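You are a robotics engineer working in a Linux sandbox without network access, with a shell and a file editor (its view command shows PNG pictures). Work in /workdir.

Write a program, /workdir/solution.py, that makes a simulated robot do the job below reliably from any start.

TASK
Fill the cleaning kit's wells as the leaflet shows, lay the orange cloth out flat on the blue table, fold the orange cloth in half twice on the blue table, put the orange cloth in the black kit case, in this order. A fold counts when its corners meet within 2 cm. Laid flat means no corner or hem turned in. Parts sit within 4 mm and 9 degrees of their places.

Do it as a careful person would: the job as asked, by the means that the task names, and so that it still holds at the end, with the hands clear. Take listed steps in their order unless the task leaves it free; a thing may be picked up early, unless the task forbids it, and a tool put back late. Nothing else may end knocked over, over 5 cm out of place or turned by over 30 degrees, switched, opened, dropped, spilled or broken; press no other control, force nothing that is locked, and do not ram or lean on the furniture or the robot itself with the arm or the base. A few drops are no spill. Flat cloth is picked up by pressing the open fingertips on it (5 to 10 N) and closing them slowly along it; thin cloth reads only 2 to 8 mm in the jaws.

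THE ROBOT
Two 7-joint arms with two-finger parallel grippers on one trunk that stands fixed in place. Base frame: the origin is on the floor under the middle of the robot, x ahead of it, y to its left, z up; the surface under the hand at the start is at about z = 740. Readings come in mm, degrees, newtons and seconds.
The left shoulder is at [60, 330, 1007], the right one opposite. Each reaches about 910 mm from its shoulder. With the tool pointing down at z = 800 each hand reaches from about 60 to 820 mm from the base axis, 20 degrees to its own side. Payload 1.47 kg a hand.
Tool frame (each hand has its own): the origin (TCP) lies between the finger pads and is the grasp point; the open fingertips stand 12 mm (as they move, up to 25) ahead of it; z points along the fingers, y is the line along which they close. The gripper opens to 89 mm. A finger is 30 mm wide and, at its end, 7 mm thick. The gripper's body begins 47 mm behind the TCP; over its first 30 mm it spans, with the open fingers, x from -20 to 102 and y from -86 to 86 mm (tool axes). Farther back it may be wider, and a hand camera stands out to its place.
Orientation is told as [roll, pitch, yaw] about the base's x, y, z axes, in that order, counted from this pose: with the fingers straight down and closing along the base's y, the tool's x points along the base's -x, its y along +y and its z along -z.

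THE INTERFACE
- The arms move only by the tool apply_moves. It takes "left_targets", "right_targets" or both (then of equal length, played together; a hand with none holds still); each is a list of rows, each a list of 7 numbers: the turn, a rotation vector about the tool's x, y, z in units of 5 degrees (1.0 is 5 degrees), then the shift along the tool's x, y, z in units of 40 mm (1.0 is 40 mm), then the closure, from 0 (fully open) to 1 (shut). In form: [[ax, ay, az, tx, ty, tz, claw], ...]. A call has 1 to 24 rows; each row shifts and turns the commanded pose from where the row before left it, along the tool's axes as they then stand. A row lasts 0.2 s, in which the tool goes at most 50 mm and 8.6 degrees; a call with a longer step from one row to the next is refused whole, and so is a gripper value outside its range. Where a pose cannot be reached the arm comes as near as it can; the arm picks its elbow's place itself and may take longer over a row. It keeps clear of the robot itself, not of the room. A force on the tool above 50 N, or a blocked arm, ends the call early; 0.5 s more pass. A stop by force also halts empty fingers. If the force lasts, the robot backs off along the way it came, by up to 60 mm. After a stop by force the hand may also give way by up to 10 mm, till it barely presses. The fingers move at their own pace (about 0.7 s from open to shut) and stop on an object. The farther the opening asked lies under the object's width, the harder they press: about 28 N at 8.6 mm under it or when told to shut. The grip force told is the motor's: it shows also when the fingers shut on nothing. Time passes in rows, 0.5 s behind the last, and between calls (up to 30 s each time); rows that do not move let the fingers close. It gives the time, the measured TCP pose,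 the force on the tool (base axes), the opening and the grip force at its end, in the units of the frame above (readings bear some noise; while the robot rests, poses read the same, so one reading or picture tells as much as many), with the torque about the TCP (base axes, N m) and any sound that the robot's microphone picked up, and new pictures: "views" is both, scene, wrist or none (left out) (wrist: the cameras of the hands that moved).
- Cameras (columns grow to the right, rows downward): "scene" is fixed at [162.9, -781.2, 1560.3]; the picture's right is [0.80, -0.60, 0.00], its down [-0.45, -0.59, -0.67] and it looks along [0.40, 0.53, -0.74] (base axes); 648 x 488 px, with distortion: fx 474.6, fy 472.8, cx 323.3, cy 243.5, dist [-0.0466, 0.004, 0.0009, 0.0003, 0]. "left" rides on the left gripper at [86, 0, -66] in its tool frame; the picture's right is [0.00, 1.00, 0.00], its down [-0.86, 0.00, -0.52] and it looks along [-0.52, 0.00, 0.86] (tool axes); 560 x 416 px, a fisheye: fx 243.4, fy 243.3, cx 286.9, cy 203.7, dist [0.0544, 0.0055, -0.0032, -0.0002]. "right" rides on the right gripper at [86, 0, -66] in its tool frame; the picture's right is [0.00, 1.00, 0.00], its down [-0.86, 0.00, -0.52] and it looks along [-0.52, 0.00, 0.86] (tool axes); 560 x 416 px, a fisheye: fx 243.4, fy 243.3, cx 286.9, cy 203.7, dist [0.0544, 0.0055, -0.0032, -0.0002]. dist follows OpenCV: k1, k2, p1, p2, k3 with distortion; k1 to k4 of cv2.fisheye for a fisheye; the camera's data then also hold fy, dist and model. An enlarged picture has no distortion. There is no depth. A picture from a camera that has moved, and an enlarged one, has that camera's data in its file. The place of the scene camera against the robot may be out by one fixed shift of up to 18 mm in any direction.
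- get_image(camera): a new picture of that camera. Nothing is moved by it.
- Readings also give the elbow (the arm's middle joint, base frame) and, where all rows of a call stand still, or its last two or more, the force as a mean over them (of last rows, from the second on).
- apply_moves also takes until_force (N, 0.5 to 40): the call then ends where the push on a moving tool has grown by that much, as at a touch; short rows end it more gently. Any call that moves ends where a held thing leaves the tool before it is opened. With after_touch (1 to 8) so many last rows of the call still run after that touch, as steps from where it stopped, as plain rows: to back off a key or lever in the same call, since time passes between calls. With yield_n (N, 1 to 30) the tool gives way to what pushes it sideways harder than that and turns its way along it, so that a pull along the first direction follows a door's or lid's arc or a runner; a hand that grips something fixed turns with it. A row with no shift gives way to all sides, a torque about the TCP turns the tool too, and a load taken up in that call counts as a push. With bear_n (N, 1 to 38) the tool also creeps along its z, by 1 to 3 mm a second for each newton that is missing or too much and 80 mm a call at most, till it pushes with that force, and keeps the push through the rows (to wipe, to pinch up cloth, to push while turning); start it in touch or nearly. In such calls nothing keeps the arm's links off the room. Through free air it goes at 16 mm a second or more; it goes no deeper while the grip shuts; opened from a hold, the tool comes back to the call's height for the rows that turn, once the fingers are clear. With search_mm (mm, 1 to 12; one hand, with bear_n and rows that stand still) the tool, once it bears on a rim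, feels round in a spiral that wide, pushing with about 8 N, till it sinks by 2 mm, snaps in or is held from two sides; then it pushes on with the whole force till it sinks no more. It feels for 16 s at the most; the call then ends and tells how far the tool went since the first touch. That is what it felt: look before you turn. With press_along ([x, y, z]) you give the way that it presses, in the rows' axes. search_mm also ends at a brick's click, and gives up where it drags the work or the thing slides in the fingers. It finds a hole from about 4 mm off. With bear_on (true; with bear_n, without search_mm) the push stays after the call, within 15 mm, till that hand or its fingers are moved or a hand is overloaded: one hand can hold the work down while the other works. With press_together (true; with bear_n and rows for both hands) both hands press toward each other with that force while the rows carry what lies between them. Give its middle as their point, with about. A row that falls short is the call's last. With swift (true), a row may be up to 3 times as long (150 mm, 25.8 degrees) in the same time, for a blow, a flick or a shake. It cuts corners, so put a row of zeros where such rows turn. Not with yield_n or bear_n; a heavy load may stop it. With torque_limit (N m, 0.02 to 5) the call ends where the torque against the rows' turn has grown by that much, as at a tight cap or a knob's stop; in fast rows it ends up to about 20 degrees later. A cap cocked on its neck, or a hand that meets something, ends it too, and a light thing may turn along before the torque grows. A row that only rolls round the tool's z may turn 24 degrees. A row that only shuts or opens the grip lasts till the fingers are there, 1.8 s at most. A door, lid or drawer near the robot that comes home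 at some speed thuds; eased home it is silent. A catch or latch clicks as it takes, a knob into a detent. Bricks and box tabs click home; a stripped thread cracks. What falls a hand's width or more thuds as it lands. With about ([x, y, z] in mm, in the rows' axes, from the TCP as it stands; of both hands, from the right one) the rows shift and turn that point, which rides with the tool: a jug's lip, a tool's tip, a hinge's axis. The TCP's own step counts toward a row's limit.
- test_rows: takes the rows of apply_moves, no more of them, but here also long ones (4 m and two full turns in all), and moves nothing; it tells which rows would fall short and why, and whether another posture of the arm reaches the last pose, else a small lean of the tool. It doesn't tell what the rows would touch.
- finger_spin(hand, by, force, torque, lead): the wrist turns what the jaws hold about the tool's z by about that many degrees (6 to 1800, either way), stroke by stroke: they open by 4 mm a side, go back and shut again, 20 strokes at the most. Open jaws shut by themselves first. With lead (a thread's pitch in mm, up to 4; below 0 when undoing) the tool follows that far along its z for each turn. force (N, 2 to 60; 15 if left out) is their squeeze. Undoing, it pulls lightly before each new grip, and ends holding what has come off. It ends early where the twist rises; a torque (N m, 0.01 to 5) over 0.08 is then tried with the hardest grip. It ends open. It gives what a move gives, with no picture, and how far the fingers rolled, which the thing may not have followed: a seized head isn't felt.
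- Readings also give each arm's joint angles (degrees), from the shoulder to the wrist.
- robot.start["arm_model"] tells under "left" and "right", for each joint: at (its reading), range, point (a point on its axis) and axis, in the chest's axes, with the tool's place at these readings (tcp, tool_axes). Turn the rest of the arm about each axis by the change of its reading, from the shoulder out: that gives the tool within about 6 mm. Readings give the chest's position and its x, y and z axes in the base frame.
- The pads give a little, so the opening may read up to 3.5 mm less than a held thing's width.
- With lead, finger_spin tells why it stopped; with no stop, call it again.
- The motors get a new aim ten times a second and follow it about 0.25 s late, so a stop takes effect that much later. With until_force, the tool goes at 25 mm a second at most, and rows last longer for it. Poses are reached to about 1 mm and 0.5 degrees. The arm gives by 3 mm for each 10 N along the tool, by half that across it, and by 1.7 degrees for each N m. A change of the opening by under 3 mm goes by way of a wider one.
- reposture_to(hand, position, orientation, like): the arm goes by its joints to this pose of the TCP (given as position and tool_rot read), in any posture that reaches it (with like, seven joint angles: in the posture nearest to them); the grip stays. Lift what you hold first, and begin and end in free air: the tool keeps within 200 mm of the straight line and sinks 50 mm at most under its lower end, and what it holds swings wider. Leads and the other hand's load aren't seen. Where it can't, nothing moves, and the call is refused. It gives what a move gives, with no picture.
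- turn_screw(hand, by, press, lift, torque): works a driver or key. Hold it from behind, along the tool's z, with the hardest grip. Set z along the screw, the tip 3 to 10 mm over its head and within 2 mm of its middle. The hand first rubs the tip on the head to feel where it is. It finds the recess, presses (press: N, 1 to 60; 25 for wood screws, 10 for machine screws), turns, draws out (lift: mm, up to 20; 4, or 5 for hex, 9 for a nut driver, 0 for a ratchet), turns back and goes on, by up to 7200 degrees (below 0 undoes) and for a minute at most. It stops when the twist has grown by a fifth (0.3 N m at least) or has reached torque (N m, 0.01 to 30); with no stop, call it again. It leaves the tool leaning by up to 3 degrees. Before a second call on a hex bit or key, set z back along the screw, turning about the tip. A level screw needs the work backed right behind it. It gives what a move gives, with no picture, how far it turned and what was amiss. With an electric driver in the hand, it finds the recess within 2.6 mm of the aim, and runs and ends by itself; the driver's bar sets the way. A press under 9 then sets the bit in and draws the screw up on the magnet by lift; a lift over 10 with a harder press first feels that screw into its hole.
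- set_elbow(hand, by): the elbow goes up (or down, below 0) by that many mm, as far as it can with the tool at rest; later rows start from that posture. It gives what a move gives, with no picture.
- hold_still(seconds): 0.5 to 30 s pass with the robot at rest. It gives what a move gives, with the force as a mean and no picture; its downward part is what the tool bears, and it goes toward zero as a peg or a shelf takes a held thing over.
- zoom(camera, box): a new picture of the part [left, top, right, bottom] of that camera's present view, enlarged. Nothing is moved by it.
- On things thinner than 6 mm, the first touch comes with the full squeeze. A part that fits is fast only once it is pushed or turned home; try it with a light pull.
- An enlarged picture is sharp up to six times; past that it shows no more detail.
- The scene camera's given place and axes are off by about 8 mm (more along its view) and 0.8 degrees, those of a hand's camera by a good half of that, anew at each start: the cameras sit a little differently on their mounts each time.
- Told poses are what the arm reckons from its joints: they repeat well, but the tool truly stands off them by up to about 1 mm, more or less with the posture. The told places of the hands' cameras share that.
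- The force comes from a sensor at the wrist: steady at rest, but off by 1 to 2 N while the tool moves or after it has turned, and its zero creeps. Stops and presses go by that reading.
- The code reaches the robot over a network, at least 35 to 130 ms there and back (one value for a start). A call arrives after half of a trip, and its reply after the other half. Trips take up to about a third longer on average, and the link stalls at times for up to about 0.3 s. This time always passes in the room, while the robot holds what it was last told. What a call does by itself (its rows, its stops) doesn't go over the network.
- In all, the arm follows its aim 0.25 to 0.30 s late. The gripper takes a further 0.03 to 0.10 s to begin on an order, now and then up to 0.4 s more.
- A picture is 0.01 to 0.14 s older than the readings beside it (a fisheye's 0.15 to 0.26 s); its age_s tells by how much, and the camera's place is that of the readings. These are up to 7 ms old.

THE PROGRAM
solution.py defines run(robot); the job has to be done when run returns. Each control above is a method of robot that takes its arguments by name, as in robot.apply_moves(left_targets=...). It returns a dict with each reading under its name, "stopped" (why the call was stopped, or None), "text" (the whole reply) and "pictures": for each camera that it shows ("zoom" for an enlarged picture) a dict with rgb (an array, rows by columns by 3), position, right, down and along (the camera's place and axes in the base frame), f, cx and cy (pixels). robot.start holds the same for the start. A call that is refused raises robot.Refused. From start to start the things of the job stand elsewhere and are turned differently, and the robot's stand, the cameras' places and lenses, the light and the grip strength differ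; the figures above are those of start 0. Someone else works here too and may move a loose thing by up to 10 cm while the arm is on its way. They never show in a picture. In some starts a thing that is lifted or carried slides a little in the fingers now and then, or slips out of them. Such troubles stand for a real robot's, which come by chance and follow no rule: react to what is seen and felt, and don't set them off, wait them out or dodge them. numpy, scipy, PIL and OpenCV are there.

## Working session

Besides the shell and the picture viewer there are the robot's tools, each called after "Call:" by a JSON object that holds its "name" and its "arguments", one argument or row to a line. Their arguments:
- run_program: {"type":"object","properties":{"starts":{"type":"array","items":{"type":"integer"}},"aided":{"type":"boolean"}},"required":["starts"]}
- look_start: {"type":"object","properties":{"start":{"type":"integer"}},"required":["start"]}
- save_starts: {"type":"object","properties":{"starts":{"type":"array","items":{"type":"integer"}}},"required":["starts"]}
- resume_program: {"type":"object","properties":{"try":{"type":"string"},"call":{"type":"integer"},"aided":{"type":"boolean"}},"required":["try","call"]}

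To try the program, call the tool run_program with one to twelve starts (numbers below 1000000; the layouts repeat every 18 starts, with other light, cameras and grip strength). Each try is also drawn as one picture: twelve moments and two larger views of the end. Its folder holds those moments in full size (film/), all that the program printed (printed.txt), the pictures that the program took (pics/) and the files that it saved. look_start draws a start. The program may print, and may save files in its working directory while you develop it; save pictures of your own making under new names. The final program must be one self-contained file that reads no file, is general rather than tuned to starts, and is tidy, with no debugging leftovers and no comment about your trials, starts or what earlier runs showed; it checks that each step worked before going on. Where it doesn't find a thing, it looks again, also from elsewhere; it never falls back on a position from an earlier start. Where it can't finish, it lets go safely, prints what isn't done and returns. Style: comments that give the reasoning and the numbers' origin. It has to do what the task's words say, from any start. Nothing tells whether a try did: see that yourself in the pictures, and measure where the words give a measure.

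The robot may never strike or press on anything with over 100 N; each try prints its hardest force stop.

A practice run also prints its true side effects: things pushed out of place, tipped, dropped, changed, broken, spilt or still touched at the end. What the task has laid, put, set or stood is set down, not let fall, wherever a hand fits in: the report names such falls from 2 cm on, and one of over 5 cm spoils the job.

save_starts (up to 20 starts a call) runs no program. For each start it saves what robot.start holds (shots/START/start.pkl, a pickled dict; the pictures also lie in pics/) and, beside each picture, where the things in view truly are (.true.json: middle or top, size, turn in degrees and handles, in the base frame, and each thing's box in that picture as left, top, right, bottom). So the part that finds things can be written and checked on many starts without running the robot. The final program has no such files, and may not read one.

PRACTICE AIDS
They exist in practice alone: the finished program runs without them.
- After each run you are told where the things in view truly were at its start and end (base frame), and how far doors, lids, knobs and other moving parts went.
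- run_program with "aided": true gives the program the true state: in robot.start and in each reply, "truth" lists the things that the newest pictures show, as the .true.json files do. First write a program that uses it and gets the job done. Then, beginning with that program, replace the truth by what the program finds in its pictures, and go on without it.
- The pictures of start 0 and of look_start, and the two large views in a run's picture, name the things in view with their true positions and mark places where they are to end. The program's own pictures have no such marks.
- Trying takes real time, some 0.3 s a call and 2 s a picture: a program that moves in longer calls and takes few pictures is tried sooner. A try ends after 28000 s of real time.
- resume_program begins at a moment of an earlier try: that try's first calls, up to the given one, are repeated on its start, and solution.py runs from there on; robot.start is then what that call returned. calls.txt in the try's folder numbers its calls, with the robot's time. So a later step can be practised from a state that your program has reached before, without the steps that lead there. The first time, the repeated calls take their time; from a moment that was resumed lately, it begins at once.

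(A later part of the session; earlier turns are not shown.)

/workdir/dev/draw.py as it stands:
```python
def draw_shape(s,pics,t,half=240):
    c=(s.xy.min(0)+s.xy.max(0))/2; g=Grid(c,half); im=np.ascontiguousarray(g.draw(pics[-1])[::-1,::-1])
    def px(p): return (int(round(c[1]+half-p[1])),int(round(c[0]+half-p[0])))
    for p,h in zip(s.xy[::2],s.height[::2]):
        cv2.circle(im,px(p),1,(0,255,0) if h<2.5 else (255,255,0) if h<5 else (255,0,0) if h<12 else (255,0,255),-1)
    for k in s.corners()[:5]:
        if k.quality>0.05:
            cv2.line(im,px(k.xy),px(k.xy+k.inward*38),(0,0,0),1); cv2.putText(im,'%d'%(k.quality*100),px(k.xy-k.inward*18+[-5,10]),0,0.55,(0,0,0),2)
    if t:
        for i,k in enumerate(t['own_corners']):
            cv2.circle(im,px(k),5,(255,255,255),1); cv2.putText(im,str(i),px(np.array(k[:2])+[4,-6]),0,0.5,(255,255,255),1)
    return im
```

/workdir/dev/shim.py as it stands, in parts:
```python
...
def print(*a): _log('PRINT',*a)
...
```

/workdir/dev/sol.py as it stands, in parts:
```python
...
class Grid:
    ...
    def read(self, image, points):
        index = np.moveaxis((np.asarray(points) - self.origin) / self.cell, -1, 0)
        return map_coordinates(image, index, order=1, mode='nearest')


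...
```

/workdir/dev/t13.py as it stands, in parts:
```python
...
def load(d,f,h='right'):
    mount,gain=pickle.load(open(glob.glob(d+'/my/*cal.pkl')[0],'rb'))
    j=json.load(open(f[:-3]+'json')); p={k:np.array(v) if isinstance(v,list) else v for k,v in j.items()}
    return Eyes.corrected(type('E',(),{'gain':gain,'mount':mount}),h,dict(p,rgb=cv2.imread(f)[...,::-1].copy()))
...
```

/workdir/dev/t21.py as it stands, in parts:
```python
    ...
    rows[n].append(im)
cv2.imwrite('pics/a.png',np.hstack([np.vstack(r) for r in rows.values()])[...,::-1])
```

```bash
cd /workdir && cat dev/e12.py; cat dev/e11.py; cat dev/e10.py; cat dev/watch.py; cat dev/shim.py; ls runs/ | grep 063; ls runs/063_*/my/*_fit.pkl | wc -l; grep -h "NOTE" runs/063_*/my/log.txt | head -40
```

```text
def do_job(arms, to_do):
    eyes = Eyes(arms)
    pics = eyes.calibrate()
    table = Table(pics['left'] + pics['right'])
    kit = Kit(arms, eyes, table); hand='right'; arms.park('left')
    rng=np.random.default_rng(int(abs(eyes.mount['left'][0])*1e6))
    def circle(part):
        if part not in kit.marks: return _log('NOTE nomark',part.name,_TRUTH[part.name]['v'])
        xy=kit.marks[part][:2]; pics=[]
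        for turn in (135, 45, -45, -135):
            yaw = mid_yaw(hand, xy) + turn
            arms.travel({hand: eyes.over(hand, xy - 120 * direction(yaw), 215, yaw, tilt=0)})
            pics.append(eyes.shot(hand, np.vstack([square(xy, 80, TABLE_Z + z) for z in (0, 60)])))
        _keep('fit',(part.name,kit.marks[part],tuple(kit.case),pics,_TRUTH[part.name])); return pics
    kit.find_label=lambda part,xy,ls: label_heading(circle(part),part,at(xy,740),ls)
    for part in PARTS:
      try:
        kit.survey(); twist,pitch=kit.pick(part)
        well=kit.case.point(part.well); yaw=kit.yaw_in_well(part,twist); above=eyes.over(hand,well,0,yaw,tilt=0); above[2]=kit.CARRY_Z+part.grip
        P=np.array([arms.pose(hand),above,pose(at(well,above[2]),yaw)])
        while True:
            i=rng.integers(2); q=P[i]+rng.random()*(P[i+1]-P[i])
            if kit.case.distance(q[:2])<part.half[1] and abs(turned(q[:2]-kit.case.point(TRAY_MIDDLE),-kit.case.yaw)).max()>97-part.half[1]: break
        d=at(unit((P[i+1]-P[i])[:2]),0)
        arms.move({hand:q-[*(38*d),0,0,0]})
        rows=arms.rows({hand:q+[*(26*d),0,0,0]},22,8,{})
        for r in rows[hand][1:]: r[6]=arms.claw(arms.gap(hand)+6)
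        arms.play(rows); arms.grip({hand:60},rows=8); arms.grip({hand:0})
      except Setback as s: print(s)
    kit.survey()
    for part in PARTS: circle(part)


def do_job(arms, to_do):
    eyes = Eyes(arms)
    pics = eyes.calibrate()
    table = Table(pics['left'] + pics['right'])
    kit = Kit(arms, eyes, table); real=kit.insert; todo={p:1 for p in PARTS}; hand='right'
    rng=np.random.default_rng(int(abs(eyes.mount['left'][0])*1e6))
    def insert(part,twist,pitch):
        if not todo[part]: return real(part,twist,pitch)
        todo[part]-=1
        well=kit.case.point(part.well); yaw=kit.yaw_in_well(part,twist); above=eyes.over(hand,well,0,yaw,tilt=0); above[2]=kit.CARRY_Z+part.grip
        P=np.array([arms.pose(hand),above,pose(at(well,above[2]),yaw)])
        while True:
            i=rng.integers(2); q=P[i]+rng.random()*(P[i+1]-P[i])
            if kit.case.distance(q[:2])<part.half[1] and abs(turned(q[:2]-kit.case.point(TRAY_MIDDLE),-kit.case.yaw)).max()>97-part.half[1]: break
        d=at(unit((P[i+1]-P[i])[:2]),0)
        arms.move({hand:q-[*(38*d),0,0,0]})
        rows=arms.rows({hand:q+[*(26*d),0,0,0]},22,8,{})
        for r in rows[hand][1:]: r[6]=arms.claw(arms.gap(hand)+6)
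        arms.play(rows); arms.grip({hand:60},rows=8); arms.grip({hand:0})
        arms.travel({hand:eyes.over(hand,kit.case.xy+(-60,100),330)},gaps={hand:89})
        _snap('drop',eyes.shot(hand,square(q[:2],130,760))['rgb']); _log('NOTE DROP',part.name[:4],_TRUTH[part.name]['v'][0][2]-740,_TRUTH[part.name]['v'][2])
        raise Setback('dropped')
    kit.insert=insert
    kit.fill(); to_do.clear()


def do_job(arms, to_do):
    eyes = Eyes(arms)
    pics = eyes.calibrate()
    table = Table(pics['left'] + pics['right'])
    Kit(arms, eyes, table).fill(); to_do.clear()
def _w(r,s):
    _log('SURVEY case',_f(s.case.xy,1),round(s.case.yaw,1),{p.name[:4]:_f(m) for p,m in s.marks.items()},[int(s.seated(p)) for p in PARTS])
_watch(Kit,'survey',_w)
def _w(r,s,part,xy,*a):
    if not r: return
    t=_TRUTH.get(part.name); _log('TOP',part.name,_f(r[0],1),round(r[1],1),t and (_f(r[0]-t['centre'][:2],1),round(wrap(r[1]-t['yaw'],180),1)))
_watch(Kit,'top',_w); _watch(Kit,'flank',_w)
def _w(r,s): _log('CAL',{h:(_f(s.mount[h],2),_f(s.gain[h],2)) for h in HANDS}); _keep('cal',(s.mount,s.gain))
_watch(Eyes,'calibrate',_w)
_sys.path.insert(0,'/workdir/dev')
exec(open('/workdir/dev/draw.py').read(),globals())
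def _w(r,s,pics,grid):
    t=_TRUTH.get('orange cloth'); _keep('shape',(pics,grid.xy[len(grid.xy)//2,len(grid.xy)//2].copy(),len(grid.xy)//2,t))
    _snap('shape',draw_shape(s,pics,t))
    K=np.array(t['own_corners'])[:,:2] if t else np.zeros((4,2)); q=s.quad()
    _log('SHAPE area %.3f'%(s.area/SIDE**2),t and t['lies_open'],'corners',[(_f(c.xy),round(c.quality,2).item(),int(norm(K-c.xy).argmin()),int(norm(K-c.xy).min())) for c in s.corners()[:5]],'sides',_f(norm(q-np.roll(q,1,0))),'lack',_f([-s.depth(c) for c in q]),'K',t and _f(t['own_corners']))
_watch(Shape,'__init__',_w)
def _w(r,s,*a): _log('PLACE',s.place,s.edge); _keep('ctx',(s.eyes.mount,s.eyes.gain,s.table.free,tuple(s.case)))
_watch(Cloth,'__init__',_w)

_watch(globals(),'near_edge',lambda r,p,g,e:_log('EDGE %.1f'%r))
def _pre(name):
    fn=getattr(Cloth,name)
    def wrapped(*a,**k): _log('STEP',name if name!='fold' else 'fold_once' if a[1].area>6e4 else 'fold_again',_CALL[0]); return fn(*a,**k)
    setattr(Cloth,name,wrapped)
for _n in ('lay_by_one','lay_by_hem','smooth','lay_by_edge','fold','slide','stow','fetch','draw_back'):
    if hasattr(Cloth,_n): _pre(_n)
_watch(Cloth,'take',lambda r,*a:r or _log('NOTE retake'))
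def _w(r,s,cam,p):
    if cam=='scene': _snap('scene',r['rgb']); _keep('scene',(r,p.mean(0)))
_watch(Eyes,'zoom',_w)
_watch(Cloth,'take_at_edge',lambda r,*a:_log('DRAWN',_f(r[1],1)))

def _w(r,pics,part,foot,ls):
    t=_TRUTH.get(part.name); _keep('label',(part.name,foot,ls,[(0,p) for p in pics],t)); _log('LABEL',part.name,round(r),t and round(wrap(r-t['yaw']+90)))
_watch(globals(),'label_heading',_w)


# ---- development shim (not part of the final file)
import os as _os, pickle as _pickle, sys as _sys, time as _time, traceback as _tb, builtins as _bi
_LOG=None; _N=[0]; _TRUTH={}; _CALL=[0]
def _log(*a):
    global _LOG
    _LOG=_LOG or open('log.txt','a'); _bi.print(*a,file=_LOG,flush=True)
def print(*a): _log('PRINT',*a)
def _f(v,n=0): return np.round(np.asarray(v,float),n).tolist() if n else [int(round(x)) for x in np.ravel(v)]
def _keep(name,obj):
    _os.makedirs('my',exist_ok=True); _pickle.dump(obj,open(f'my/{_CALL[0]:03d}_{name}.pkl','wb'))
def _snap(name,rgb):
    _os.makedirs('my',exist_ok=True); cv2.imwrite(f'my/{_CALL[0]:03d}_{name}.jpg',np.ascontiguousarray(rgb[...,::-1]))
class _Spy:
    def __init__(s,r): s._r=r; s.start=r.start; s.Refused=r.Refused
    def __getattr__(s,name):
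        fn=getattr(s._r,name)
        def call(**k):
            who='>'.join([f.name for f in _tb.extract_stack()[:-1] if f.filename.endswith('solution.py') and f.name not in('run','play','feel','move','call','wrapped','<module>','<lambda>','go','<listcomp>')][-3:])
            if _CALL[0]>int(open('/workdir/dev/limit').read()): raise RuntimeError('LIMIT')
            try: r=fn(**k)
            except Exception as e: _log('REFUSED',who,name,e); raise
            _CALL[0]+=1
            t=''
            for x in r.get('truth',[]):
                if 'centre' not in x: continue
                v=(_f(x['own_corners']),x.get('lies_open')) if 'own_corners' in x else (_f(x['centre']),x.get('yaw'),x.get('tilt'))
                old=_TRUTH.get(x['name']); _TRUTH[x['name']]=dict(x,v=v,call=_CALL[0])
                if old and old['v']!=v: t+=f" |{x['name'][:6]} {v}"
            if 'left_position' in r:
                hs=[h for h in HANDS if h+'_targets' in k or k.get('hand')==h]
                o={a:b for a,b in k.items() if a in('until_force','bear_n','search_mm')}
                ex=[l.replace('the force on the tool changed by as much as was asked','touch').split('; the comm')[0][:260] for l in r['text'].split('\n') if l and not l.startswith(('left_','right_','left joints','right joints','chest','clock','truth'))]
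                _log(_CALL[0],r['clock'],who,o or '',*[f"{h[0]}{_f(r[h+'_position'])}{_f(r[h+'_tool_rot'])} g{r[h+'_finger_gap']} F{_f(r[h+'_ft_force'])}"+(str(r[h+'_torque']) if 'insert' in who else '')+f" J{_f(r[h+'_joint angles']+[r[h+'_elbow'][2]])}" for h in hs],ex or '',t)
            elif t: _log(_CALL[0],who,t)
            return r
        return call
def _watch(owner,name,after):
    fn=owner[name] if isinstance(owner,dict) else getattr(owner,name)
    def wrapped(*a,**k):
        r=fn(*a,**k)
        try: after(r,*a,**k)
        except Exception: _log('WATCH',_tb.format_exc())
        return r
    if isinstance(owner,dict): owner[name]=wrapped
    else: setattr(owner,name,wrapped)
_run=run
def run(robot):
    exec(open('/workdir/dev/watch.py').read(),globals())
    try: _run(_Spy(robot))
    except Exception: _log("CRASH",_tb.format_exc()[-700:].replace("\n"," ¦ "))
    _log('END')
063_start0
063_start10
063_start11
063_start12
063_start14
063_start15
063_start16
063_start2
063_start3
063_start5
063_start7
063_start9
69grep: runs/063_*/my/log.txt: No such file or directory
```

```bash
cd /workdir && python3 - <<'E'
import pickle,glob
import numpy as np
for f in sorted(glob.glob('runs/063_*/my/*_fit.pkl')):
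    name,mark,case,pics,truth=pickle.load(open(f,'rb'))
    print(f.split('/')[1],f.split('/')[-1],name,np.round(mark),np.round(case[0]),round(case[1]),len(pics),pics[0]['rgb'].shape,{k:v for k,v in truth.items() if k not in('name','box','size')} if truth else None)
E
```

```text
063_start0 035_fit.pkl solvent bottle [ 652. -312.  824.] [ 489. -243.] 270 4 (560, 560, 3) {'centre': [653.0, -310.0, 784.0], 'yaw': 165.0, 'tilt': 0, 'foot_top_z': [740.0, 827.0], 'v': ([653, -310, 784], 165.0, 0), 'call': 35}
063_start0 060_fit.pkl swab tube [ 674. -152.  765.] [ 488. -243.] 270 4 (560, 560, 3) {'centre': [674.0, -152.0, 781.0], 'yaw': 86.0, 'tilt': 0, 'foot_top_z': [740.0, 822.0], 'v': ([674, -152, 781], 86.0, 0), 'call': 60}
063_start0 105_fit.pkl reel cleaner [ 672. -208.  787.] [ 488. -243.] 270 4 (560, 560, 3) {'centre': [671.0, -207.0, 776.0], 'yaw': -148.0, 'tilt': 0, 'foot_top_z': [740.0, 812.0], 'v': ([671, -207, 776], -148.0, 0), 'call': 105}
063_start0 148_fit.pkl solvent bottle [ 523. -490.  760.] [ 489. -243.] 270 4 (560, 560, 3) {'centre': [524.0, -448.0, 757.0], 'yaw': 180.0, 'tilt': 90, 'foot_top_z': [733.0, 781.0], 'v': ([524, -448, 757], 180.0, 90), 'call': 148}
063_start0 157_fit.pkl reel cleaner [ 465. -337.  788.] [ 489. -243.] 270 4 (560, 560, 3) {'centre': [468.0, -336.0, 782.0], 'yaw': -63.0, 'tilt': 90, 'foot_top_z': [768.0, 796.0], 'v': ([468, -336, 782], -63.0, 90), 'call': 157}
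063_start10 036_fit.pkl solvent bottle [ 618. -240.  822.] [ 390. -139.] 270 4 (560, 560, 3) {'centre': [618.0, -240.0, 784.0], 'yaw': 92.0, 'tilt': 0, 'foot_top_z': [740.0, 827.0], 'v': ([618, -240, 784], 92.0, 0), 'call': 36}
063_start10 062_fit.pkl swab tube [561. -55. 768.] [ 390. -139.] 270 4 (560, 560, 3) {'centre': [561.0, -54.0, 781.0], 'yaw': 76.0, 'tilt': 0, 'foot_top_z': [740.0, 822.0], 'v': ([561, -54, 781], 76.0, 0), 'call': 62}
063_start10 085_fit.pkl reel cleaner [ 548. -149.  790.] [ 389. -139.] 270 4 (560, 560, 3) {'centre': [547.0, -149.0, 776.0], 'yaw': -161.0, 'tilt': 0, 'foot_top_z': [740.0, 812.0], 'v': ([547, -149, 776], -161.0, 0), 'call': 85}
063_start10 126_fit.pkl solvent bottle [ 607. -221.  762.] [ 390. -139.] 270 4 (560, 560, 3) {'centre': [569.0, -223.0, 757.0], 'yaw': -90.0, 'tilt': 90, 'foot_top_z': [740.0, 774.0], 'v': ([569, -223, 757], -90.0, 90), 'call': 126}
063_start10 135_fit.pkl swab tube [561. -57. 770.] [ 390. -139.] 270 4 (560, 560, 3) {'centre': [561.0, -55.0, 781.0], 'yaw': 72.0, 'tilt': 0, 'foot_top_z': [740.0, 822.0], 'v': ([561, -55, 781], 72.0, 0), 'call': 135}
063_start11 036_fit.pkl solvent bottle [543.  54. 817.] [ 445. -246.] 1 4 (560, 560, 3) {'centre': [543.0, 54.0, 784.0], 'yaw': -87.0, 'tilt': 0, 'foot_top_z': [740.0, 827.0], 'v': ([543, 54, 784], -87.0, 0), 'call': 36}
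063_start11 061_fit.pkl swab tube [616.  87. 752.] [ 445. -246.] 1 4 (560, 560, 3) {'centre': [616.0, 94.0, 781.0], 'yaw': -34.0, 'tilt': 0, 'foot_top_z': [740.0, 822.0], 'v': ([616, 94, 781], -34.0, 0), 'call': 61}
063_start11 086_fit.pkl reel cleaner [642. -83. 784.] [ 445. -245.] 1 4 (560, 560, 3) {'centre': [638.0, -83.0, 776.0], 'yaw': -155.0, 'tilt': 0, 'foot_top_z': [740.0, 812.0], 'v': ([638, -83, 776], -155.0, 0), 'call': 86}
063_start11 109_fit.pkl solvent bottle [ 619. -156.  760.] [ 445. -245.] 1 4 (560, 560, 3) {'centre': [596.0, -125.0, 757.0], 'yaw': -143.0, 'tilt': 90, 'foot_top_z': [737.0, 777.0], 'v': ([596, -125, 757], -143.0, 90), 'call': 109}
063_start11 118_fit.pkl swab tube [ 526. -450.  755.] [ 445. -245.] 1 4 (560, 560, 3) {'centre': [528.0, -421.0, 751.0], 'yaw': -4.0, 'tilt': 89, 'foot_top_z': [737.0, 765.0], 'v': ([528, -421, 751], -4.0, 89), 'call': 118}
063_start11 127_fit.pkl reel cleaner [ 662. -229.  759.] [ 445. -245.] 1 4 (560, 560, 3) {'centre': [659.0, -229.0, 754.0], 'yaw': -51.0, 'tilt': 90, 'foot_top_z': [740.0, 768.0], 'v': ([659, -229, 754], -51.0, 90), 'call': 127}
063_start12 036_fit.pkl solvent bottle [ 790. -394.  817.] [ 538. -239.] 270 4 (560, 560, 3) {'centre': [794.0, -396.0, 784.0], 'yaw': -179.0, 'tilt': 0, 'foot_top_z': [740.0, 827.0], 'v': ([794, -396, 784], -179.0, 0), 'call': 36}
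063_start12 061_fit.pkl swab tube [676. -79. 766.] [ 538. -240.] 270 4 (560, 560, 3) {'centre': [676.0, -80.0, 781.0], 'yaw': 154.0, 'tilt': 0, 'foot_top_z': [740.0, 822.0], 'v': ([676, -80, 781], 154.0, 0), 'call': 61}
063_start12 086_fit.pkl reel cleaner [ 739. -268.  780.] [ 538. -239.] 270 4 (560, 560, 3) {'centre': [739.0, -269.0, 776.0], 'yaw': -77.0, 'tilt': 0, 'foot_top_z': [740.0, 812.0], 'v': ([739, -269, 776], -77.0, 0), 'call': 86}
063_start12 109_fit.pkl solvent bottle [ 556. -182.  765.] [ 540. -240.] 270 4 (560, 560, 3) {'centre': [590.0, -196.0, 761.0], 'yaw': -112.0, 'tilt': 90, 'foot_top_z': [742.0, 781.0], 'v': ([590, -196, 761], -112.0, 90), 'call': 109}
063_start12 118_fit.pkl swab tube [ 528. -354.  805.] [ 540. -240.] 270 4 (560, 560, 3) {'centre': [528.0, -362.0, 809.0], 'yaw': -85.0, 'tilt': 0, 'foot_top_z': [768.0, 850.0], 'v': ([528, -362, 809], -85.0, 0), 'call': 118}
063_start12 127_fit.pkl reel cleaner [ 479. -481.  757.] [ 540. -240.] 270 4 (560, 560, 3) {'centre': [480.0, -480.0, 754.0], 'yaw': 17.0, 'tilt': 90, 'foot_top_z': [740.0, 768.0], 'v': ([480, -480, 754], 17.0, 90), 'call': 127}
063_start14 036_fit.pkl solvent bottle [ 670. -225.  821.] [ 490. -240.] 270 4 (560, 560, 3) {'centre': [670.0, -225.0, 784.0], 'yaw': 81.0, 'tilt': 0, 'foot_top_z': [740.0, 827.0], 'v': ([670, -225, 784], 81.0, 0), 'call': 36}
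063_start14 063_fit.pkl swab tube [ 743. -280.  771.] [ 490. -239.] 270 4 (560, 560, 3) {'centre': [745.0, -282.0, 781.0], 'yaw': 89.0, 'tilt': 0, 'foot_top_z': [740.0, 822.0], 'v': ([745, -282, 781], 89.0, 0), 'call': 63}
063_start14 088_fit.pkl reel cleaner [711. -59. 780.] [ 490. -239.] 270 4 (560, 560, 3) {'centre': [709.0, -60.0, 776.0], 'yaw': 85.0, 'tilt': 0, 'foot_top_z': [740.0, 812.0], 'v': ([709, -60, 776], 85.0, 0), 'call': 88}
063_start14 112_fit.pkl solvent bottle [ 546. -280.  825.] [ 490. -239.] 270 4 (560, 560, 3) {'centre': [546.0, -281.0, 787.0], 'yaw': -94.0, 'tilt': 0, 'foot_top_z': [744.0, 831.0], 'v': ([546, -281, 787], -94.0, 0), 'call': 112}
063_start14 121_fit.pkl swab tube [ 573. -183.  761.] [ 490. -239.] 270 4 (560, 560, 3) {'centre': [575.0, -192.0, 755.0], 'yaw': 4.0, 'tilt': 90, 'foot_top_z': [742.0, 769.0], 'v': ([575, -192, 755], 4.0, 90), 'call': 121}
063_start14 130_fit.pkl reel cleaner [ 420. -213.  773.] [ 490. -239.] 270 4 (560, 560, 3) {'centre': [418.0, -214.0, 770.0], 'yaw': 179.0, 'tilt': 90, 'foot_top_z': [744.0, 796.0], 'v': ([418, -214, 770], 179.0, 90), 'call': 130}
063_start15 036_fit.pkl solvent bottle [ 650. -375.  822.] [ 440. -241.] 270 4 (560, 560, 3) {'centre': [651.0, -373.0, 784.0], 'yaw': -66.0, 'tilt': 0, 'foot_top_z': [740.0, 827.0], 'v': ([651, -373, 784], -66.0, 0), 'call': 36}
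063_start15 061_fit.pkl swab tube [ 658. -214.  768.] [ 439. -240.] 270 4 (560, 560, 3) {'centre': [660.0, -215.0, 781.0], 'yaw': 159.0, 'tilt': 0, 'foot_top_z': [740.0, 822.0], 'v': ([660, -215, 781], 159.0, 0), 'call': 61}
063_start15 086_fit.pkl reel cleaner [513. -26. 784.] [ 440. -240.] 270 4 (560, 560, 3) {'centre': [512.0, -27.0, 776.0], 'yaw': 172.0, 'tilt': 0, 'foot_top_z': [740.0, 812.0], 'v': ([512, -27, 776], 172.0, 0), 'call': 86}
063_start15 109_fit.pkl solvent bottle [ 654. -354.  761.] [ 440. -241.] 270 4 (560, 560, 3) {'centre': [616.0, -354.0, 757.0], 'yaw': -90.0, 'tilt': 90, 'foot_top_z': [738.0, 776.0], 'v': ([616, -354, 757], -90.0, 90), 'call': 109}
063_start15 118_fit.pkl swab tube [ 396. -447.  751.] [ 440. -241.] 270 4 (560, 560, 3) {'centre': [397.0, -449.0, 751.0], 'yaw': -175.0, 'tilt': 90, 'foot_top_z': [738.0, 764.0], 'v': ([397, -449, 751], -175.0, 90), 'call': 118}
063_start15 127_fit.pkl reel cleaner [ 379. -242.  761.] [ 440. -241.] 270 4 (560, 560, 3) {'centre': [379.0, -242.0, 758.0], 'yaw': 174.0, 'tilt': 90, 'foot_top_z': [744.0, 772.0], 'v': ([379, -242, 758], 174.0, 90), 'call': 127}
063_start16 036_fit.pkl solvent bottle [ 683. -160.  821.] [ 440. -290.] 270 4 (560, 560, 3) {'centre': [683.0, -159.0, 784.0], 'yaw': 16.0, 'tilt': 0, 'foot_top_z': [740.0, 827.0], 'v': ([683, -159, 784], 16.0, 0), 'call': 36}
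063_start16 062_fit.pkl swab tube [ 627. -226.  762.] [ 440. -290.] 270 4 (560, 560, 3) {'centre': [627.0, -227.0, 781.0], 'yaw': 78.0, 'tilt': 0, 'foot_top_z': [740.0, 822.0], 'v': ([627, -227, 781], 78.0, 0), 'call': 62}
063_start16 088_fit.pkl reel cleaner [624. -49. 780.] [ 441. -290.] 270 4 (560, 560, 3) {'centre': [620.0, -50.0, 776.0], 'yaw': 174.0, 'tilt': 0, 'foot_top_z': [740.0, 812.0], 'v': ([620, -50, 776], 174.0, 0), 'call': 88}
063_start16 111_fit.pkl solvent bottle [ 559. -391.  798.] [ 441. -290.] 270 4 (560, 560, 3) {'centre': [524.0, -391.0, 787.0], 'yaw': -87.0, 'tilt': 72, 'foot_top_z': [754.0, 819.0], 'v': ([524, -391, 787], -87.0, 72), 'call': 111}
063_start16 120_fit.pkl swab tube [ 395. -502.  756.] [ 441. -290.] 270 4 (560, 560, 3) {'centre': [396.0, -494.0, 751.0], 'yaw': 164.0, 'tilt': 90, 'foot_top_z': [737.0, 766.0], 'v': ([396, -494, 751], 164.0, 90), 'call': 120}
063_start16 129_fit.pkl reel cleaner [ 517. -232.  772.] [ 441. -290.] 270 4 (560, 560, 3) {'centre': [516.0, -232.0, 771.0], 'yaw': 0.0, 'tilt': 90, 'foot_top_z': [744.0, 798.0], 'v': ([516, -232, 771], 0.0, 90), 'call': 129}
063_start2 036_fit.pkl solvent bottle [682. -25. 821.] [ 489. -190.] 269 4 (560, 560, 3) {'centre': [680.0, -24.0, 784.0], 'yaw': 11.0, 'tilt': 0, 'foot_top_z': [740.0, 827.0], 'v': ([680, -24, 784], 11.0, 0), 'call': 36}
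063_start2 061_fit.pkl swab tube [ 706. -331.  776.] [ 489. -190.] 269 4 (560, 560, 3) {'centre': [710.0, -333.0, 781.0], 'yaw': -45.0, 'tilt': 0, 'foot_top_z': [740.0, 822.0], 'v': ([710, -333, 781], -45.0, 0), 'call': 61}
063_start2 086_fit.pkl reel cleaner [630. -67. 784.] [ 489. -190.] 269 4 (560, 560, 3) {'centre': [627.0, -67.0, 776.0], 'yaw': 90.0, 'tilt': 0, 'foot_top_z': [740.0, 812.0], 'v': ([627, -67, 776], 90.0, 0), 'call': 86}
063_start2 110_fit.pkl solvent bottle [ 495. -148.  765.] [ 488. -190.] 269 4 (560, 560, 3) {'centre': [500.0, -186.0, 761.0], 'yaw': -174.0, 'tilt': 90, 'foot_top_z': [743.0, 779.0], 'v': ([500, -186, 761], -174.0, 90), 'call': 110}
063_start2 119_fit.pkl swab tube [ 487. -315.  781.] [ 488. -190.] 269 4 (560, 560, 3) {'centre': [489.0, -322.0, 780.0], 'yaw': -156.0, 'tilt': 85, 'foot_top_z': [763.0, 797.0], 'v': ([489, -322, 780], -156.0, 85), 'call': 119}
063_start2 128_fit.pkl reel cleaner [ 429. -318.  805.] [ 488. -190.] 269 4 (560, 560, 3) {'centre': [431.0, -319.0, 798.0], 'yaw': -90.0, 'tilt': 87, 'foot_top_z': [768.0, 827.0], 'v': ([431, -319, 798], -90.0, 87), 'call': 128}
063_start3 035_fit.pkl solvent bottle [ 630. -355.  824.] [ 489. -292.] 270 4 (560, 560, 3) {'centre': [631.0, -355.0, 784.0], 'yaw': 75.0, 'tilt': 0, 'foot_top_z': [740.0, 827.0], 'v': ([631, -355, 784], 75.0, 0), 'call': 35}
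063_start3 061_fit.pkl swab tube [ 706. -316.  772.] [ 489. -291.] 270 4 (560, 560, 3) {'centre': [706.0, -317.0, 781.0], 'yaw': -6.0, 'tilt': 0, 'foot_top_z': [740.0, 822.0], 'v': ([706, -317, 781], -6.0, 0), 'call': 61}
063_start3 087_fit.pkl reel cleaner [ 725. -166.  785.] [ 489. -291.] 270 4 (560, 560, 3) {'centre': [725.0, -165.0, 776.0], 'yaw': 62.0, 'tilt': 0, 'foot_top_z': [740.0, 812.0], 'v': ([725, -165, 776], 62.0, 0), 'call': 87}
063_start3 130_fit.pkl solvent bottle [ 530. -522.  762.] [ 489. -291.] 270 4 (560, 560, 3) {'centre': [520.0, -484.0, 757.0], 'yaw': 16.0, 'tilt': 90, 'foot_top_z': [733.0, 781.0], 'v': ([520, -484, 757], 16.0, 90), 'call': 130}
063_start3 139_fit.pkl reel cleaner [ 426. -310.  780.] [ 489. -291.] 270 4 (560, 560, 3) {'centre': [427.0, -309.0, 772.0], 'yaw': 66.0, 'tilt': 90, 'foot_top_z': [744.0, 800.0], 'v': ([427, -309, 772], 66.0, 90), 'call': 139}
063_start5 036_fit.pkl solvent bottle [ 694. -269.  822.] [ 490. -240.] 270 4 (560, 560, 3) {'centre': [693.0, -269.0, 784.0], 'yaw': -67.0, 'tilt': 0, 'foot_top_z': [740.0, 827.0], 'v': ([693, -269, 784], -67.0, 0), 'call': 36}
063_start5 062_fit.pkl swab tube [523. -40. 774.] [ 490. -241.] 270 4 (560, 560, 3) {'centre': [524.0, -36.0, 781.0], 'yaw': 71.0, 'tilt': 0, 'foot_top_z': [740.0, 822.0], 'v': ([524, -36, 781], 71.0, 0), 'call': 62}
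063_start5 088_fit.pkl reel cleaner [ 628. -446.  784.] [ 490. -240.] 270 4 (560, 560, 3) {'centre': [626.0, -447.0, 776.0], 'yaw': 17.0, 'tilt': 0, 'foot_top_z': [740.0, 812.0], 'v': ([626, -447, 776], 17.0, 0), 'call': 88}
063_start5 111_fit.pkl solvent bottle [ 587. -281.  787.] [ 490. -240.] 270 4 (560, 560, 3) {'centre': [575.0, -317.0, 785.0], 'yaw': -18.0, 'tilt': 90, 'foot_top_z': [765.0, 805.0], 'v': ([575, -317, 785], -18.0, 90), 'call': 111}
063_start5 120_fit.pkl swab tube [ 482. -253.  760.] [ 490. -240.] 270 4 (560, 560, 3) {'centre': [480.0, -244.0, 755.0], 'yaw': -2.0, 'tilt': 90, 'foot_top_z': [741.0, 769.0], 'v': ([480, -244, 755], -2.0, 90), 'call': 120}
063_start5 129_fit.pkl reel cleaner [ 500. -321.  816.] [ 490. -240.] 270 4 (560, 560, 3) {'centre': [499.0, -322.0, 804.0], 'yaw': -42.0, 'tilt': 0, 'foot_top_z': [768.0, 840.0], 'v': ([499, -322, 804], -42.0, 0), 'call': 129}
063_start7 041_fit.pkl solvent bottle [ 595. -454.  819.] [ 439. -290.] 270 4 (560, 560, 3) {'centre': [596.0, -453.0, 784.0], 'yaw': -128.0, 'tilt': 0, 'foot_top_z': [740.0, 827.0], 'v': ([596, -453, 784], -128.0, 0), 'call': 41}
063_start7 072_fit.pkl swab tube [ 604. -165.  777.] [ 440. -291.] 270 4 (560, 560, 3) {'centre': [600.0, -164.0, 781.0], 'yaw': -80.0, 'tilt': 0, 'foot_top_z': [740.0, 822.0], 'v': ([600, -164, 781], -80.0, 0), 'call': 72}
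063_start7 098_fit.pkl reel cleaner [ 663. -324.  781.] [ 439. -291.] 270 4 (560, 560, 3) {'centre': [660.0, -323.0, 776.0], 'yaw': -153.0, 'tilt': 0, 'foot_top_z': [740.0, 812.0], 'v': ([660, -323, 776], -153.0, 0), 'call': 98}
063_start7 121_fit.pkl solvent bottle [ 476. -409.  847.] [ 439. -291.] 270 4 (560, 560, 3) {'centre': [477.0, -408.0, 811.0], 'yaw': -98.0, 'tilt': 0, 'foot_top_z': [768.0, 855.0], 'v': ([477, -408, 811], -98.0, 0), 'call': 121}
063_start7 130_fit.pkl swab tube [ 417. -388.  798.] [ 439. -291.] 270 4 (560, 560, 3) {'centre': [416.0, -390.0, 809.0], 'yaw': -78.0, 'tilt': 0, 'foot_top_z': [768.0, 850.0], 'v': ([416, -390, 809], -78.0, 0), 'call': 130}
063_start7 139_fit.pkl reel cleaner [ 434. -297.  760.] [ 439. -291.] 270 4 (560, 560, 3) {'centre': [435.0, -295.0, 758.0], 'yaw': -8.0, 'tilt': 90, 'foot_top_z': [744.0, 772.0], 'v': ([435, -295, 758], -8.0, 90), 'call': 139}
063_start9 036_fit.pkl solvent bottle [ 554. -192.  821.] [ 390. -139.] 270 4 (560, 560, 3) {'centre': [554.0, -192.0, 784.0], 'yaw': -25.0, 'tilt': 0, 'foot_top_z': [740.0, 827.0], 'v': ([554, -192, 784], -25.0, 0), 'call': 36}
063_start9 061_fit.pkl swab tube [607. -65. 764.] [ 390. -139.] 270 4 (560, 560, 3) {'centre': [607.0, -64.0, 781.0], 'yaw': 113.0, 'tilt': 0, 'foot_top_z': [740.0, 822.0], 'v': ([607, -64, 781], 113.0, 0), 'call': 61}
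063_start9 088_fit.pkl reel cleaner [581. 106. 777.] [ 390. -139.] 270 4 (560, 560, 3) {'centre': [578.0, 102.0, 776.0], 'yaw': 12.0, 'tilt': 0, 'foot_top_z': [740.0, 812.0], 'v': ([578, 102, 776], 12.0, 0), 'call': 88}
063_start9 112_fit.pkl solvent bottle [ 389. -223.  849.] [ 390. -139.] 270 4 (560, 560, 3) {'centre': [390.0, -224.0, 811.0], 'yaw': -96.0, 'tilt': 0, 'foot_top_z': [768.0, 855.0], 'v': ([390, -224, 811], -96.0, 0), 'call': 112}
063_start9 121_fit.pkl swab tube [ 402. -154.  759.] [ 390. -139.] 270 4 (560, 560, 3) {'centre': [399.0, -145.0, 755.0], 'yaw': -1.0, 'tilt': 90, 'foot_top_z': [740.0, 771.0], 'v': ([399, -145, 755], -1.0, 90), 'call': 121}
063_start9 130_fit.pkl reel cleaner [ 327. -134.  772.] [ 390. -139.] 270 4 (560, 560, 3) {'centre': [329.0, -134.0, 772.0], 'yaw': 129.0, 'tilt': 90, 'foot_top_z': [744.0, 800.0], 'v': ([329, -134, 772], 129.0, 90), 'call': 130}
```

```bash
cd /workdir && grep -h "NOTE" runs/063_*/log.txt | head; python3 - <<'E'
import pickle,glob,cv2
import numpy as np
ims=[]
for f in sorted(glob.glob('runs/063_*/my/*_fit.pkl')):
    name,mark,case,pics,truth=pickle.load(open(f,'rb'))
    if int(f.split('/')[-1][:3])>106:
        im=np.hstack([cv2.resize(p['rgb'],(240,240),interpolation=cv2.INTER_AREA) for p in (pics[0],pics[1])])
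        cv2.putText(im,f.split('/')[1][9:]+':'+f.split('/')[-1][:3],(3,14),0,0.5,(255,255,0),1)
        ims.append(im)
while len(ims)%4: ims.append(ims[0]*0)
M=np.vstack([np.hstack(ims[i:i+4]) for i in range(0,len(ims),4)])
cv2.imwrite('pics/a.png',M[...,::-1]); print(M.shape)
E
```

```text
NOTE nomark swab tube ([122, -507, 11], -125.0, 90)
NOTE nomark reel cleaner ([106, -414, 14], 72.0, 90)
NOTE nomark swab tube ([-159, -447, 11], 115.0, 90)
(2160, 1920, 3)
```

View /workdir/pics/a.png

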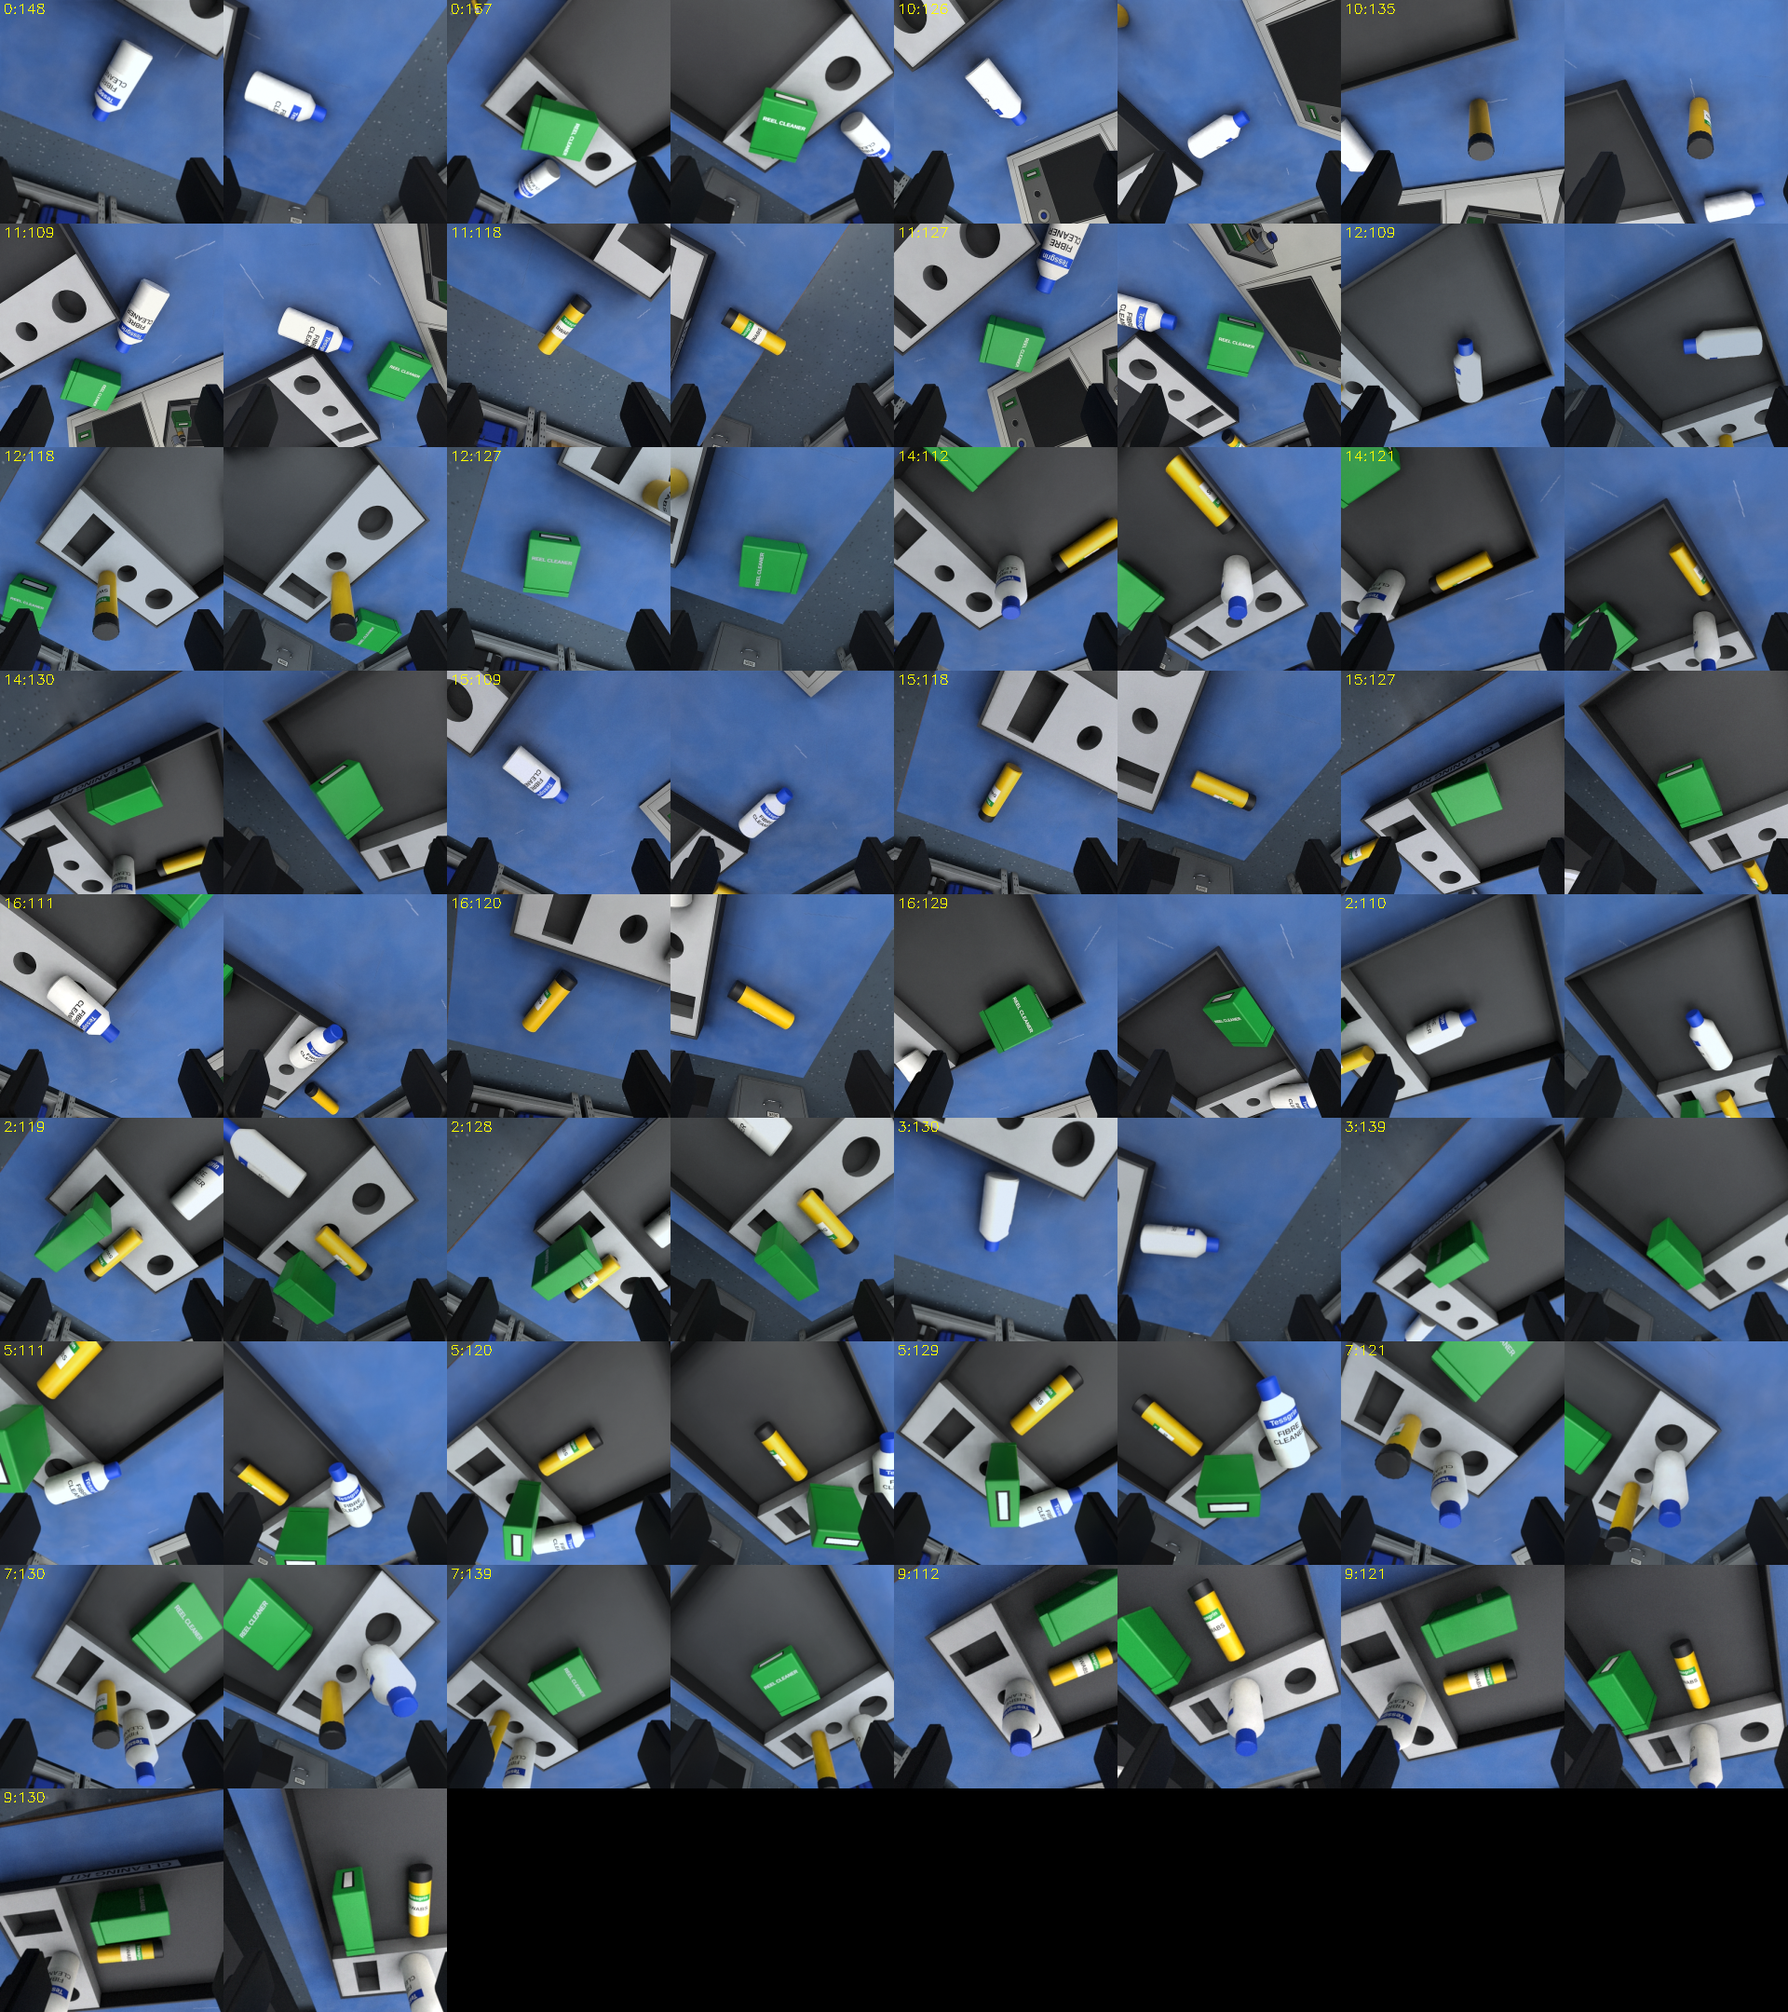

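```bash
cd /workdir && nproc; python3 - <<'E'
import glob,re
n=0;tot=0
for f in sorted(glob.glob('runs/0[3-6]*/log.txt')):
    run=f.split('/')[1]
    if run[:3] in('062','063'): continue
    L=open(f).read().split('\n')
    if not any('SURVEY' in l for l in L[:60]): continue
    tot+=1
    for i,l in enumerate(L):
        if 'left the tool' in l and re.search('pick|insert|put_back|stand_up',l) and not l.startswith('PRINT'):
            m=re.search(r' r(\[[^\]]*\])',l)
            part=next((x[6:12] for x in L[i:i+4] if x.startswith('PRINT')),'?')
            tr=[re.findall(r'\|'+part+r' (\([^)]*\))',x) for x in L[i:i+16]]
            tr=[t[0] for t in tr if t]
            sv=next((x for x in L[i:] if x.startswith('SURVEY')),'')
            mm=re.search("'"+part[:4]+r"': (\[[^\]]*\])",sv)
            print(run,l.split()[2][-14:],m and m.group(1),part,tr[-1:] ,'case',sv[12:34],mm and mm.group(1)); n+=1
print(n,tot)
E
```

```text
2
034_start12 fill>pick [794, -397, 908] solven ['([796, -387, 784], -178.0, 0)'] case [539.3, -238.6] 269.8  [793, -385, 816]
034_start7 fill>insert [387, -394, 864] reel c ['([380, -393, 780], 90.0, 0)'] case [438.4, -291.0] 269.6  [379, -362, 811]
035_start10 ut_back>travel [544, -238, 906] ? ['(right hand)'] case  None
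035_start10 ¦ None ? ['(right hand)'] case  None
036_start11 fill>insert [617, 89, 923] swab t ['([547, -242, 785], -57.0, 2)'] case [445.7, -245.8] 1.6 {' [618, 90, 750]
036_start2 fill>pick [625, -66, 919] reel c ['([430, -291, 793], -90.0, 1)'] case [489.0, -191.3] 270.0  [627, -72, 787]
036_start7 fill>insert [580, -188, 922] swab t ['([599, -165, 900], -79.0, 0)'] case [439.8, -292.2] 270.1  [602, -164, 776]
039_start10 ob>fill>insert [452, -241, 919] solven ['([453, -242, 787], 72.0, 0)'] case [389.8, -139.2] 269.8  [540, -239, 824]
039_start10 _job>fill>pick [547, -148, 920] reel c ['([555, -193, 754], -169.0, 90)'] case [389.3, -139.4] 269.9  [556, -193, 761]
039_start2 ob>fill>insert [462, -294, 918] solven ['([528, -199, 761], -26.0, 90)'] case [488.2, -191.1] 269.6  [542, -166, 767]
039_start7 _job>fill>pick [594, -455, 918] solven ['([416, -395, 902], -131.0, 0)'] case [439.4, -291.4] 269.9  [596, -457, 820]
042_start12 _job>fill>pick [737, -268, 920] reel c ['([742, -258, 776], -76.0, 0)'] case [539.7, -239.3] 269.7  [745, -257, 776]
042_start12 ob>fill>insert [740, -258, 919] reel c ['([530, -185, 794], -60.0, 1)'] case [539.8, -239.3] 269.4  [768, -323, 771]
043_start2 ob>fill>insert [604, -84, 921] reel c ['([429, -293, 780], 90.0, 0)'] case [489.2, -190.6] 269.9  [630, -66, 785]
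043_start7 _job>fill>pick [595, -454, 920] solven ['([416, -392, 901], -117.0, 1)'] case [439.2, -290.6] 270.1  [593, -453, 817]
045_start10 ob>fill>insert [547, -149, 920] reel c [] case [389.5, -138.7] 270.2  [605, -92, 757]
045_start11 _job>fill>pick [640, -84, 921] reel c ['([549, -303, 836], -179.0, 0)'] case [445.2, -244.7] 0.9 {' [643, -81, 783]
046_start10 _job>fill>pick [560, -54, 921] swab t ['([393, -242, 803], 54.0, 0)'] case [390.8, -139.1] 269.5  [562, -53, 765]
046_start10 ob>fill>insert [547, -149, 920] reel c ['([397, -115, 758], -150.0, 90)'] case [390.6, -139.3] 269.5  [572, -78, 759]
046_start10 >pick>stand_up [389, -101, 909] reel c ['([397, -110, 758], -160.0, 90)'] case [391.2, -139.0] 269.5  [398, -109, 762]
046_start2 ob>fill>insert [607, -320, 922] swab t ['([486, -150, 801], -51.0, 1)'] case [489.5, -190.3] 269.7  [723, -376, 754]
047_start2 ob>fill>insert [678, -329, 922] swab t ['([706, -336, 781], -48.0, 0)'] case [490.1, -190.1] 269.5  [707, -332, 773]
047_start2 ob>fill>insert [706, -336, 919] swab t ['([404, -291, 898], 11.0, 0)'] case [489.4, -189.6] 269.7  [703, -331, 775]
048_start180 ob>fill>insert [433, -323, 922] swab t ['([504, -275, 785], 136.0, 0)'] case [489.3, -240.5] 269.9  [504, -275, 752]
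048_start180 _job>fill>pick [672, -209, 920] reel c ['([429, -343, 780], -89.0, 0)'] case [489.8, -240.5] 269.9  [672, -207, 787]
048_start194 ob>fill>insert [663, -228, 918] solven ['([552, -342, 788], 79.0, 0)'] case [489.2, -240.8] 269.9  [668, -225, 811]
054_start200 ob>fill>insert [556, -313, 922] swab t ['([492, -292, 785], -35.0, 0)'] case [488.7, -190.4] 269.8  [644, -322, 772]
054_start207 _job>fill>pick [554, -194, 920] solven ['([453, -243, 810], -34.0, 0)'] case [389.8, -140.8] 269.9  [539, -181, 814]
054_start207 ob>fill>insert [311, -241, 921] swab t ['([404, -131, 755], -11.0, 90)'] case [390.0, -140.8] 269.8  [395, -137, 750]
057_start222 _job>fill>pick [649, -147, 920] reel c ['([430, -343, 780], 90.0, 0)'] case [489.3, -242.7] 270.0  [641, -168, 789]
057_start233 ob>fill>insert [433, -363, 918] solven ['([504, -392, 788], 124.0, 2)'] case [439.5, -291.5] 269.6  [481, -283, 824]
061_start238 l>insert>order [539, -346, 922] swab t ['([591, -272, 781], -91.0, 0)'] case [438.7, -239.8] 270.1  [593, -270, 773]
061_start238 ill>pick>order [500, -51, 920] reel c ['([498, -50, 776], -51.0, 0)'] case [439.5, -240.5] 269.6  [498, -50, 784]
061_start238 l>insert>order [384, -247, 922] reel c ['([428, -170, 780], -74.0, 0)'] case [440.0, -240.5] 269.5  [429, -169, 791]
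061_start24 ill>pick>order [633, -241, 922] swab t ['([633, -244, 782], -54.0, 1)'] case [489.4, -239.6] 270.4  [633, -238, 778]
061_start26 l>insert>order [329, -257, 919] reel c ['([392, -269, 780], -89.0, 0)'] case [389.4, -241.7] 269.9  [392, -270, 788]
061_start28 l>insert>order [550, -232, 918] solven ['([591, -238, 784], 87.0, 0)'] case [390.7, -140.0] 270.1  [591, -238, 821]
061_start28 l>insert>order [492, -188, 920] solven ['([520, -202, 784], 9.0, 0)'] case [390.5, -140.1] 270.2  [521, -202, 823]
061_start31 l>insert>order [561, -324, 921] swab t ['([642, -299, 781], -135.0, 0)'] case [491.1, -289.4] 269.5  [643, -297, 791]
061_start31 l>insert>order [428, -393, 863] reel c ['([430, -400, 787], -90.0, 53)'] case [491.1, -289.6] 270.0  [432, -396, 796]
061_start33 ill>pick>order [661, -214, 922] swab t ['([663, -214, 781], 151.0, 0)'] case [440.2, -240.5] 269.6  [662, -214, 765]
41 182
```

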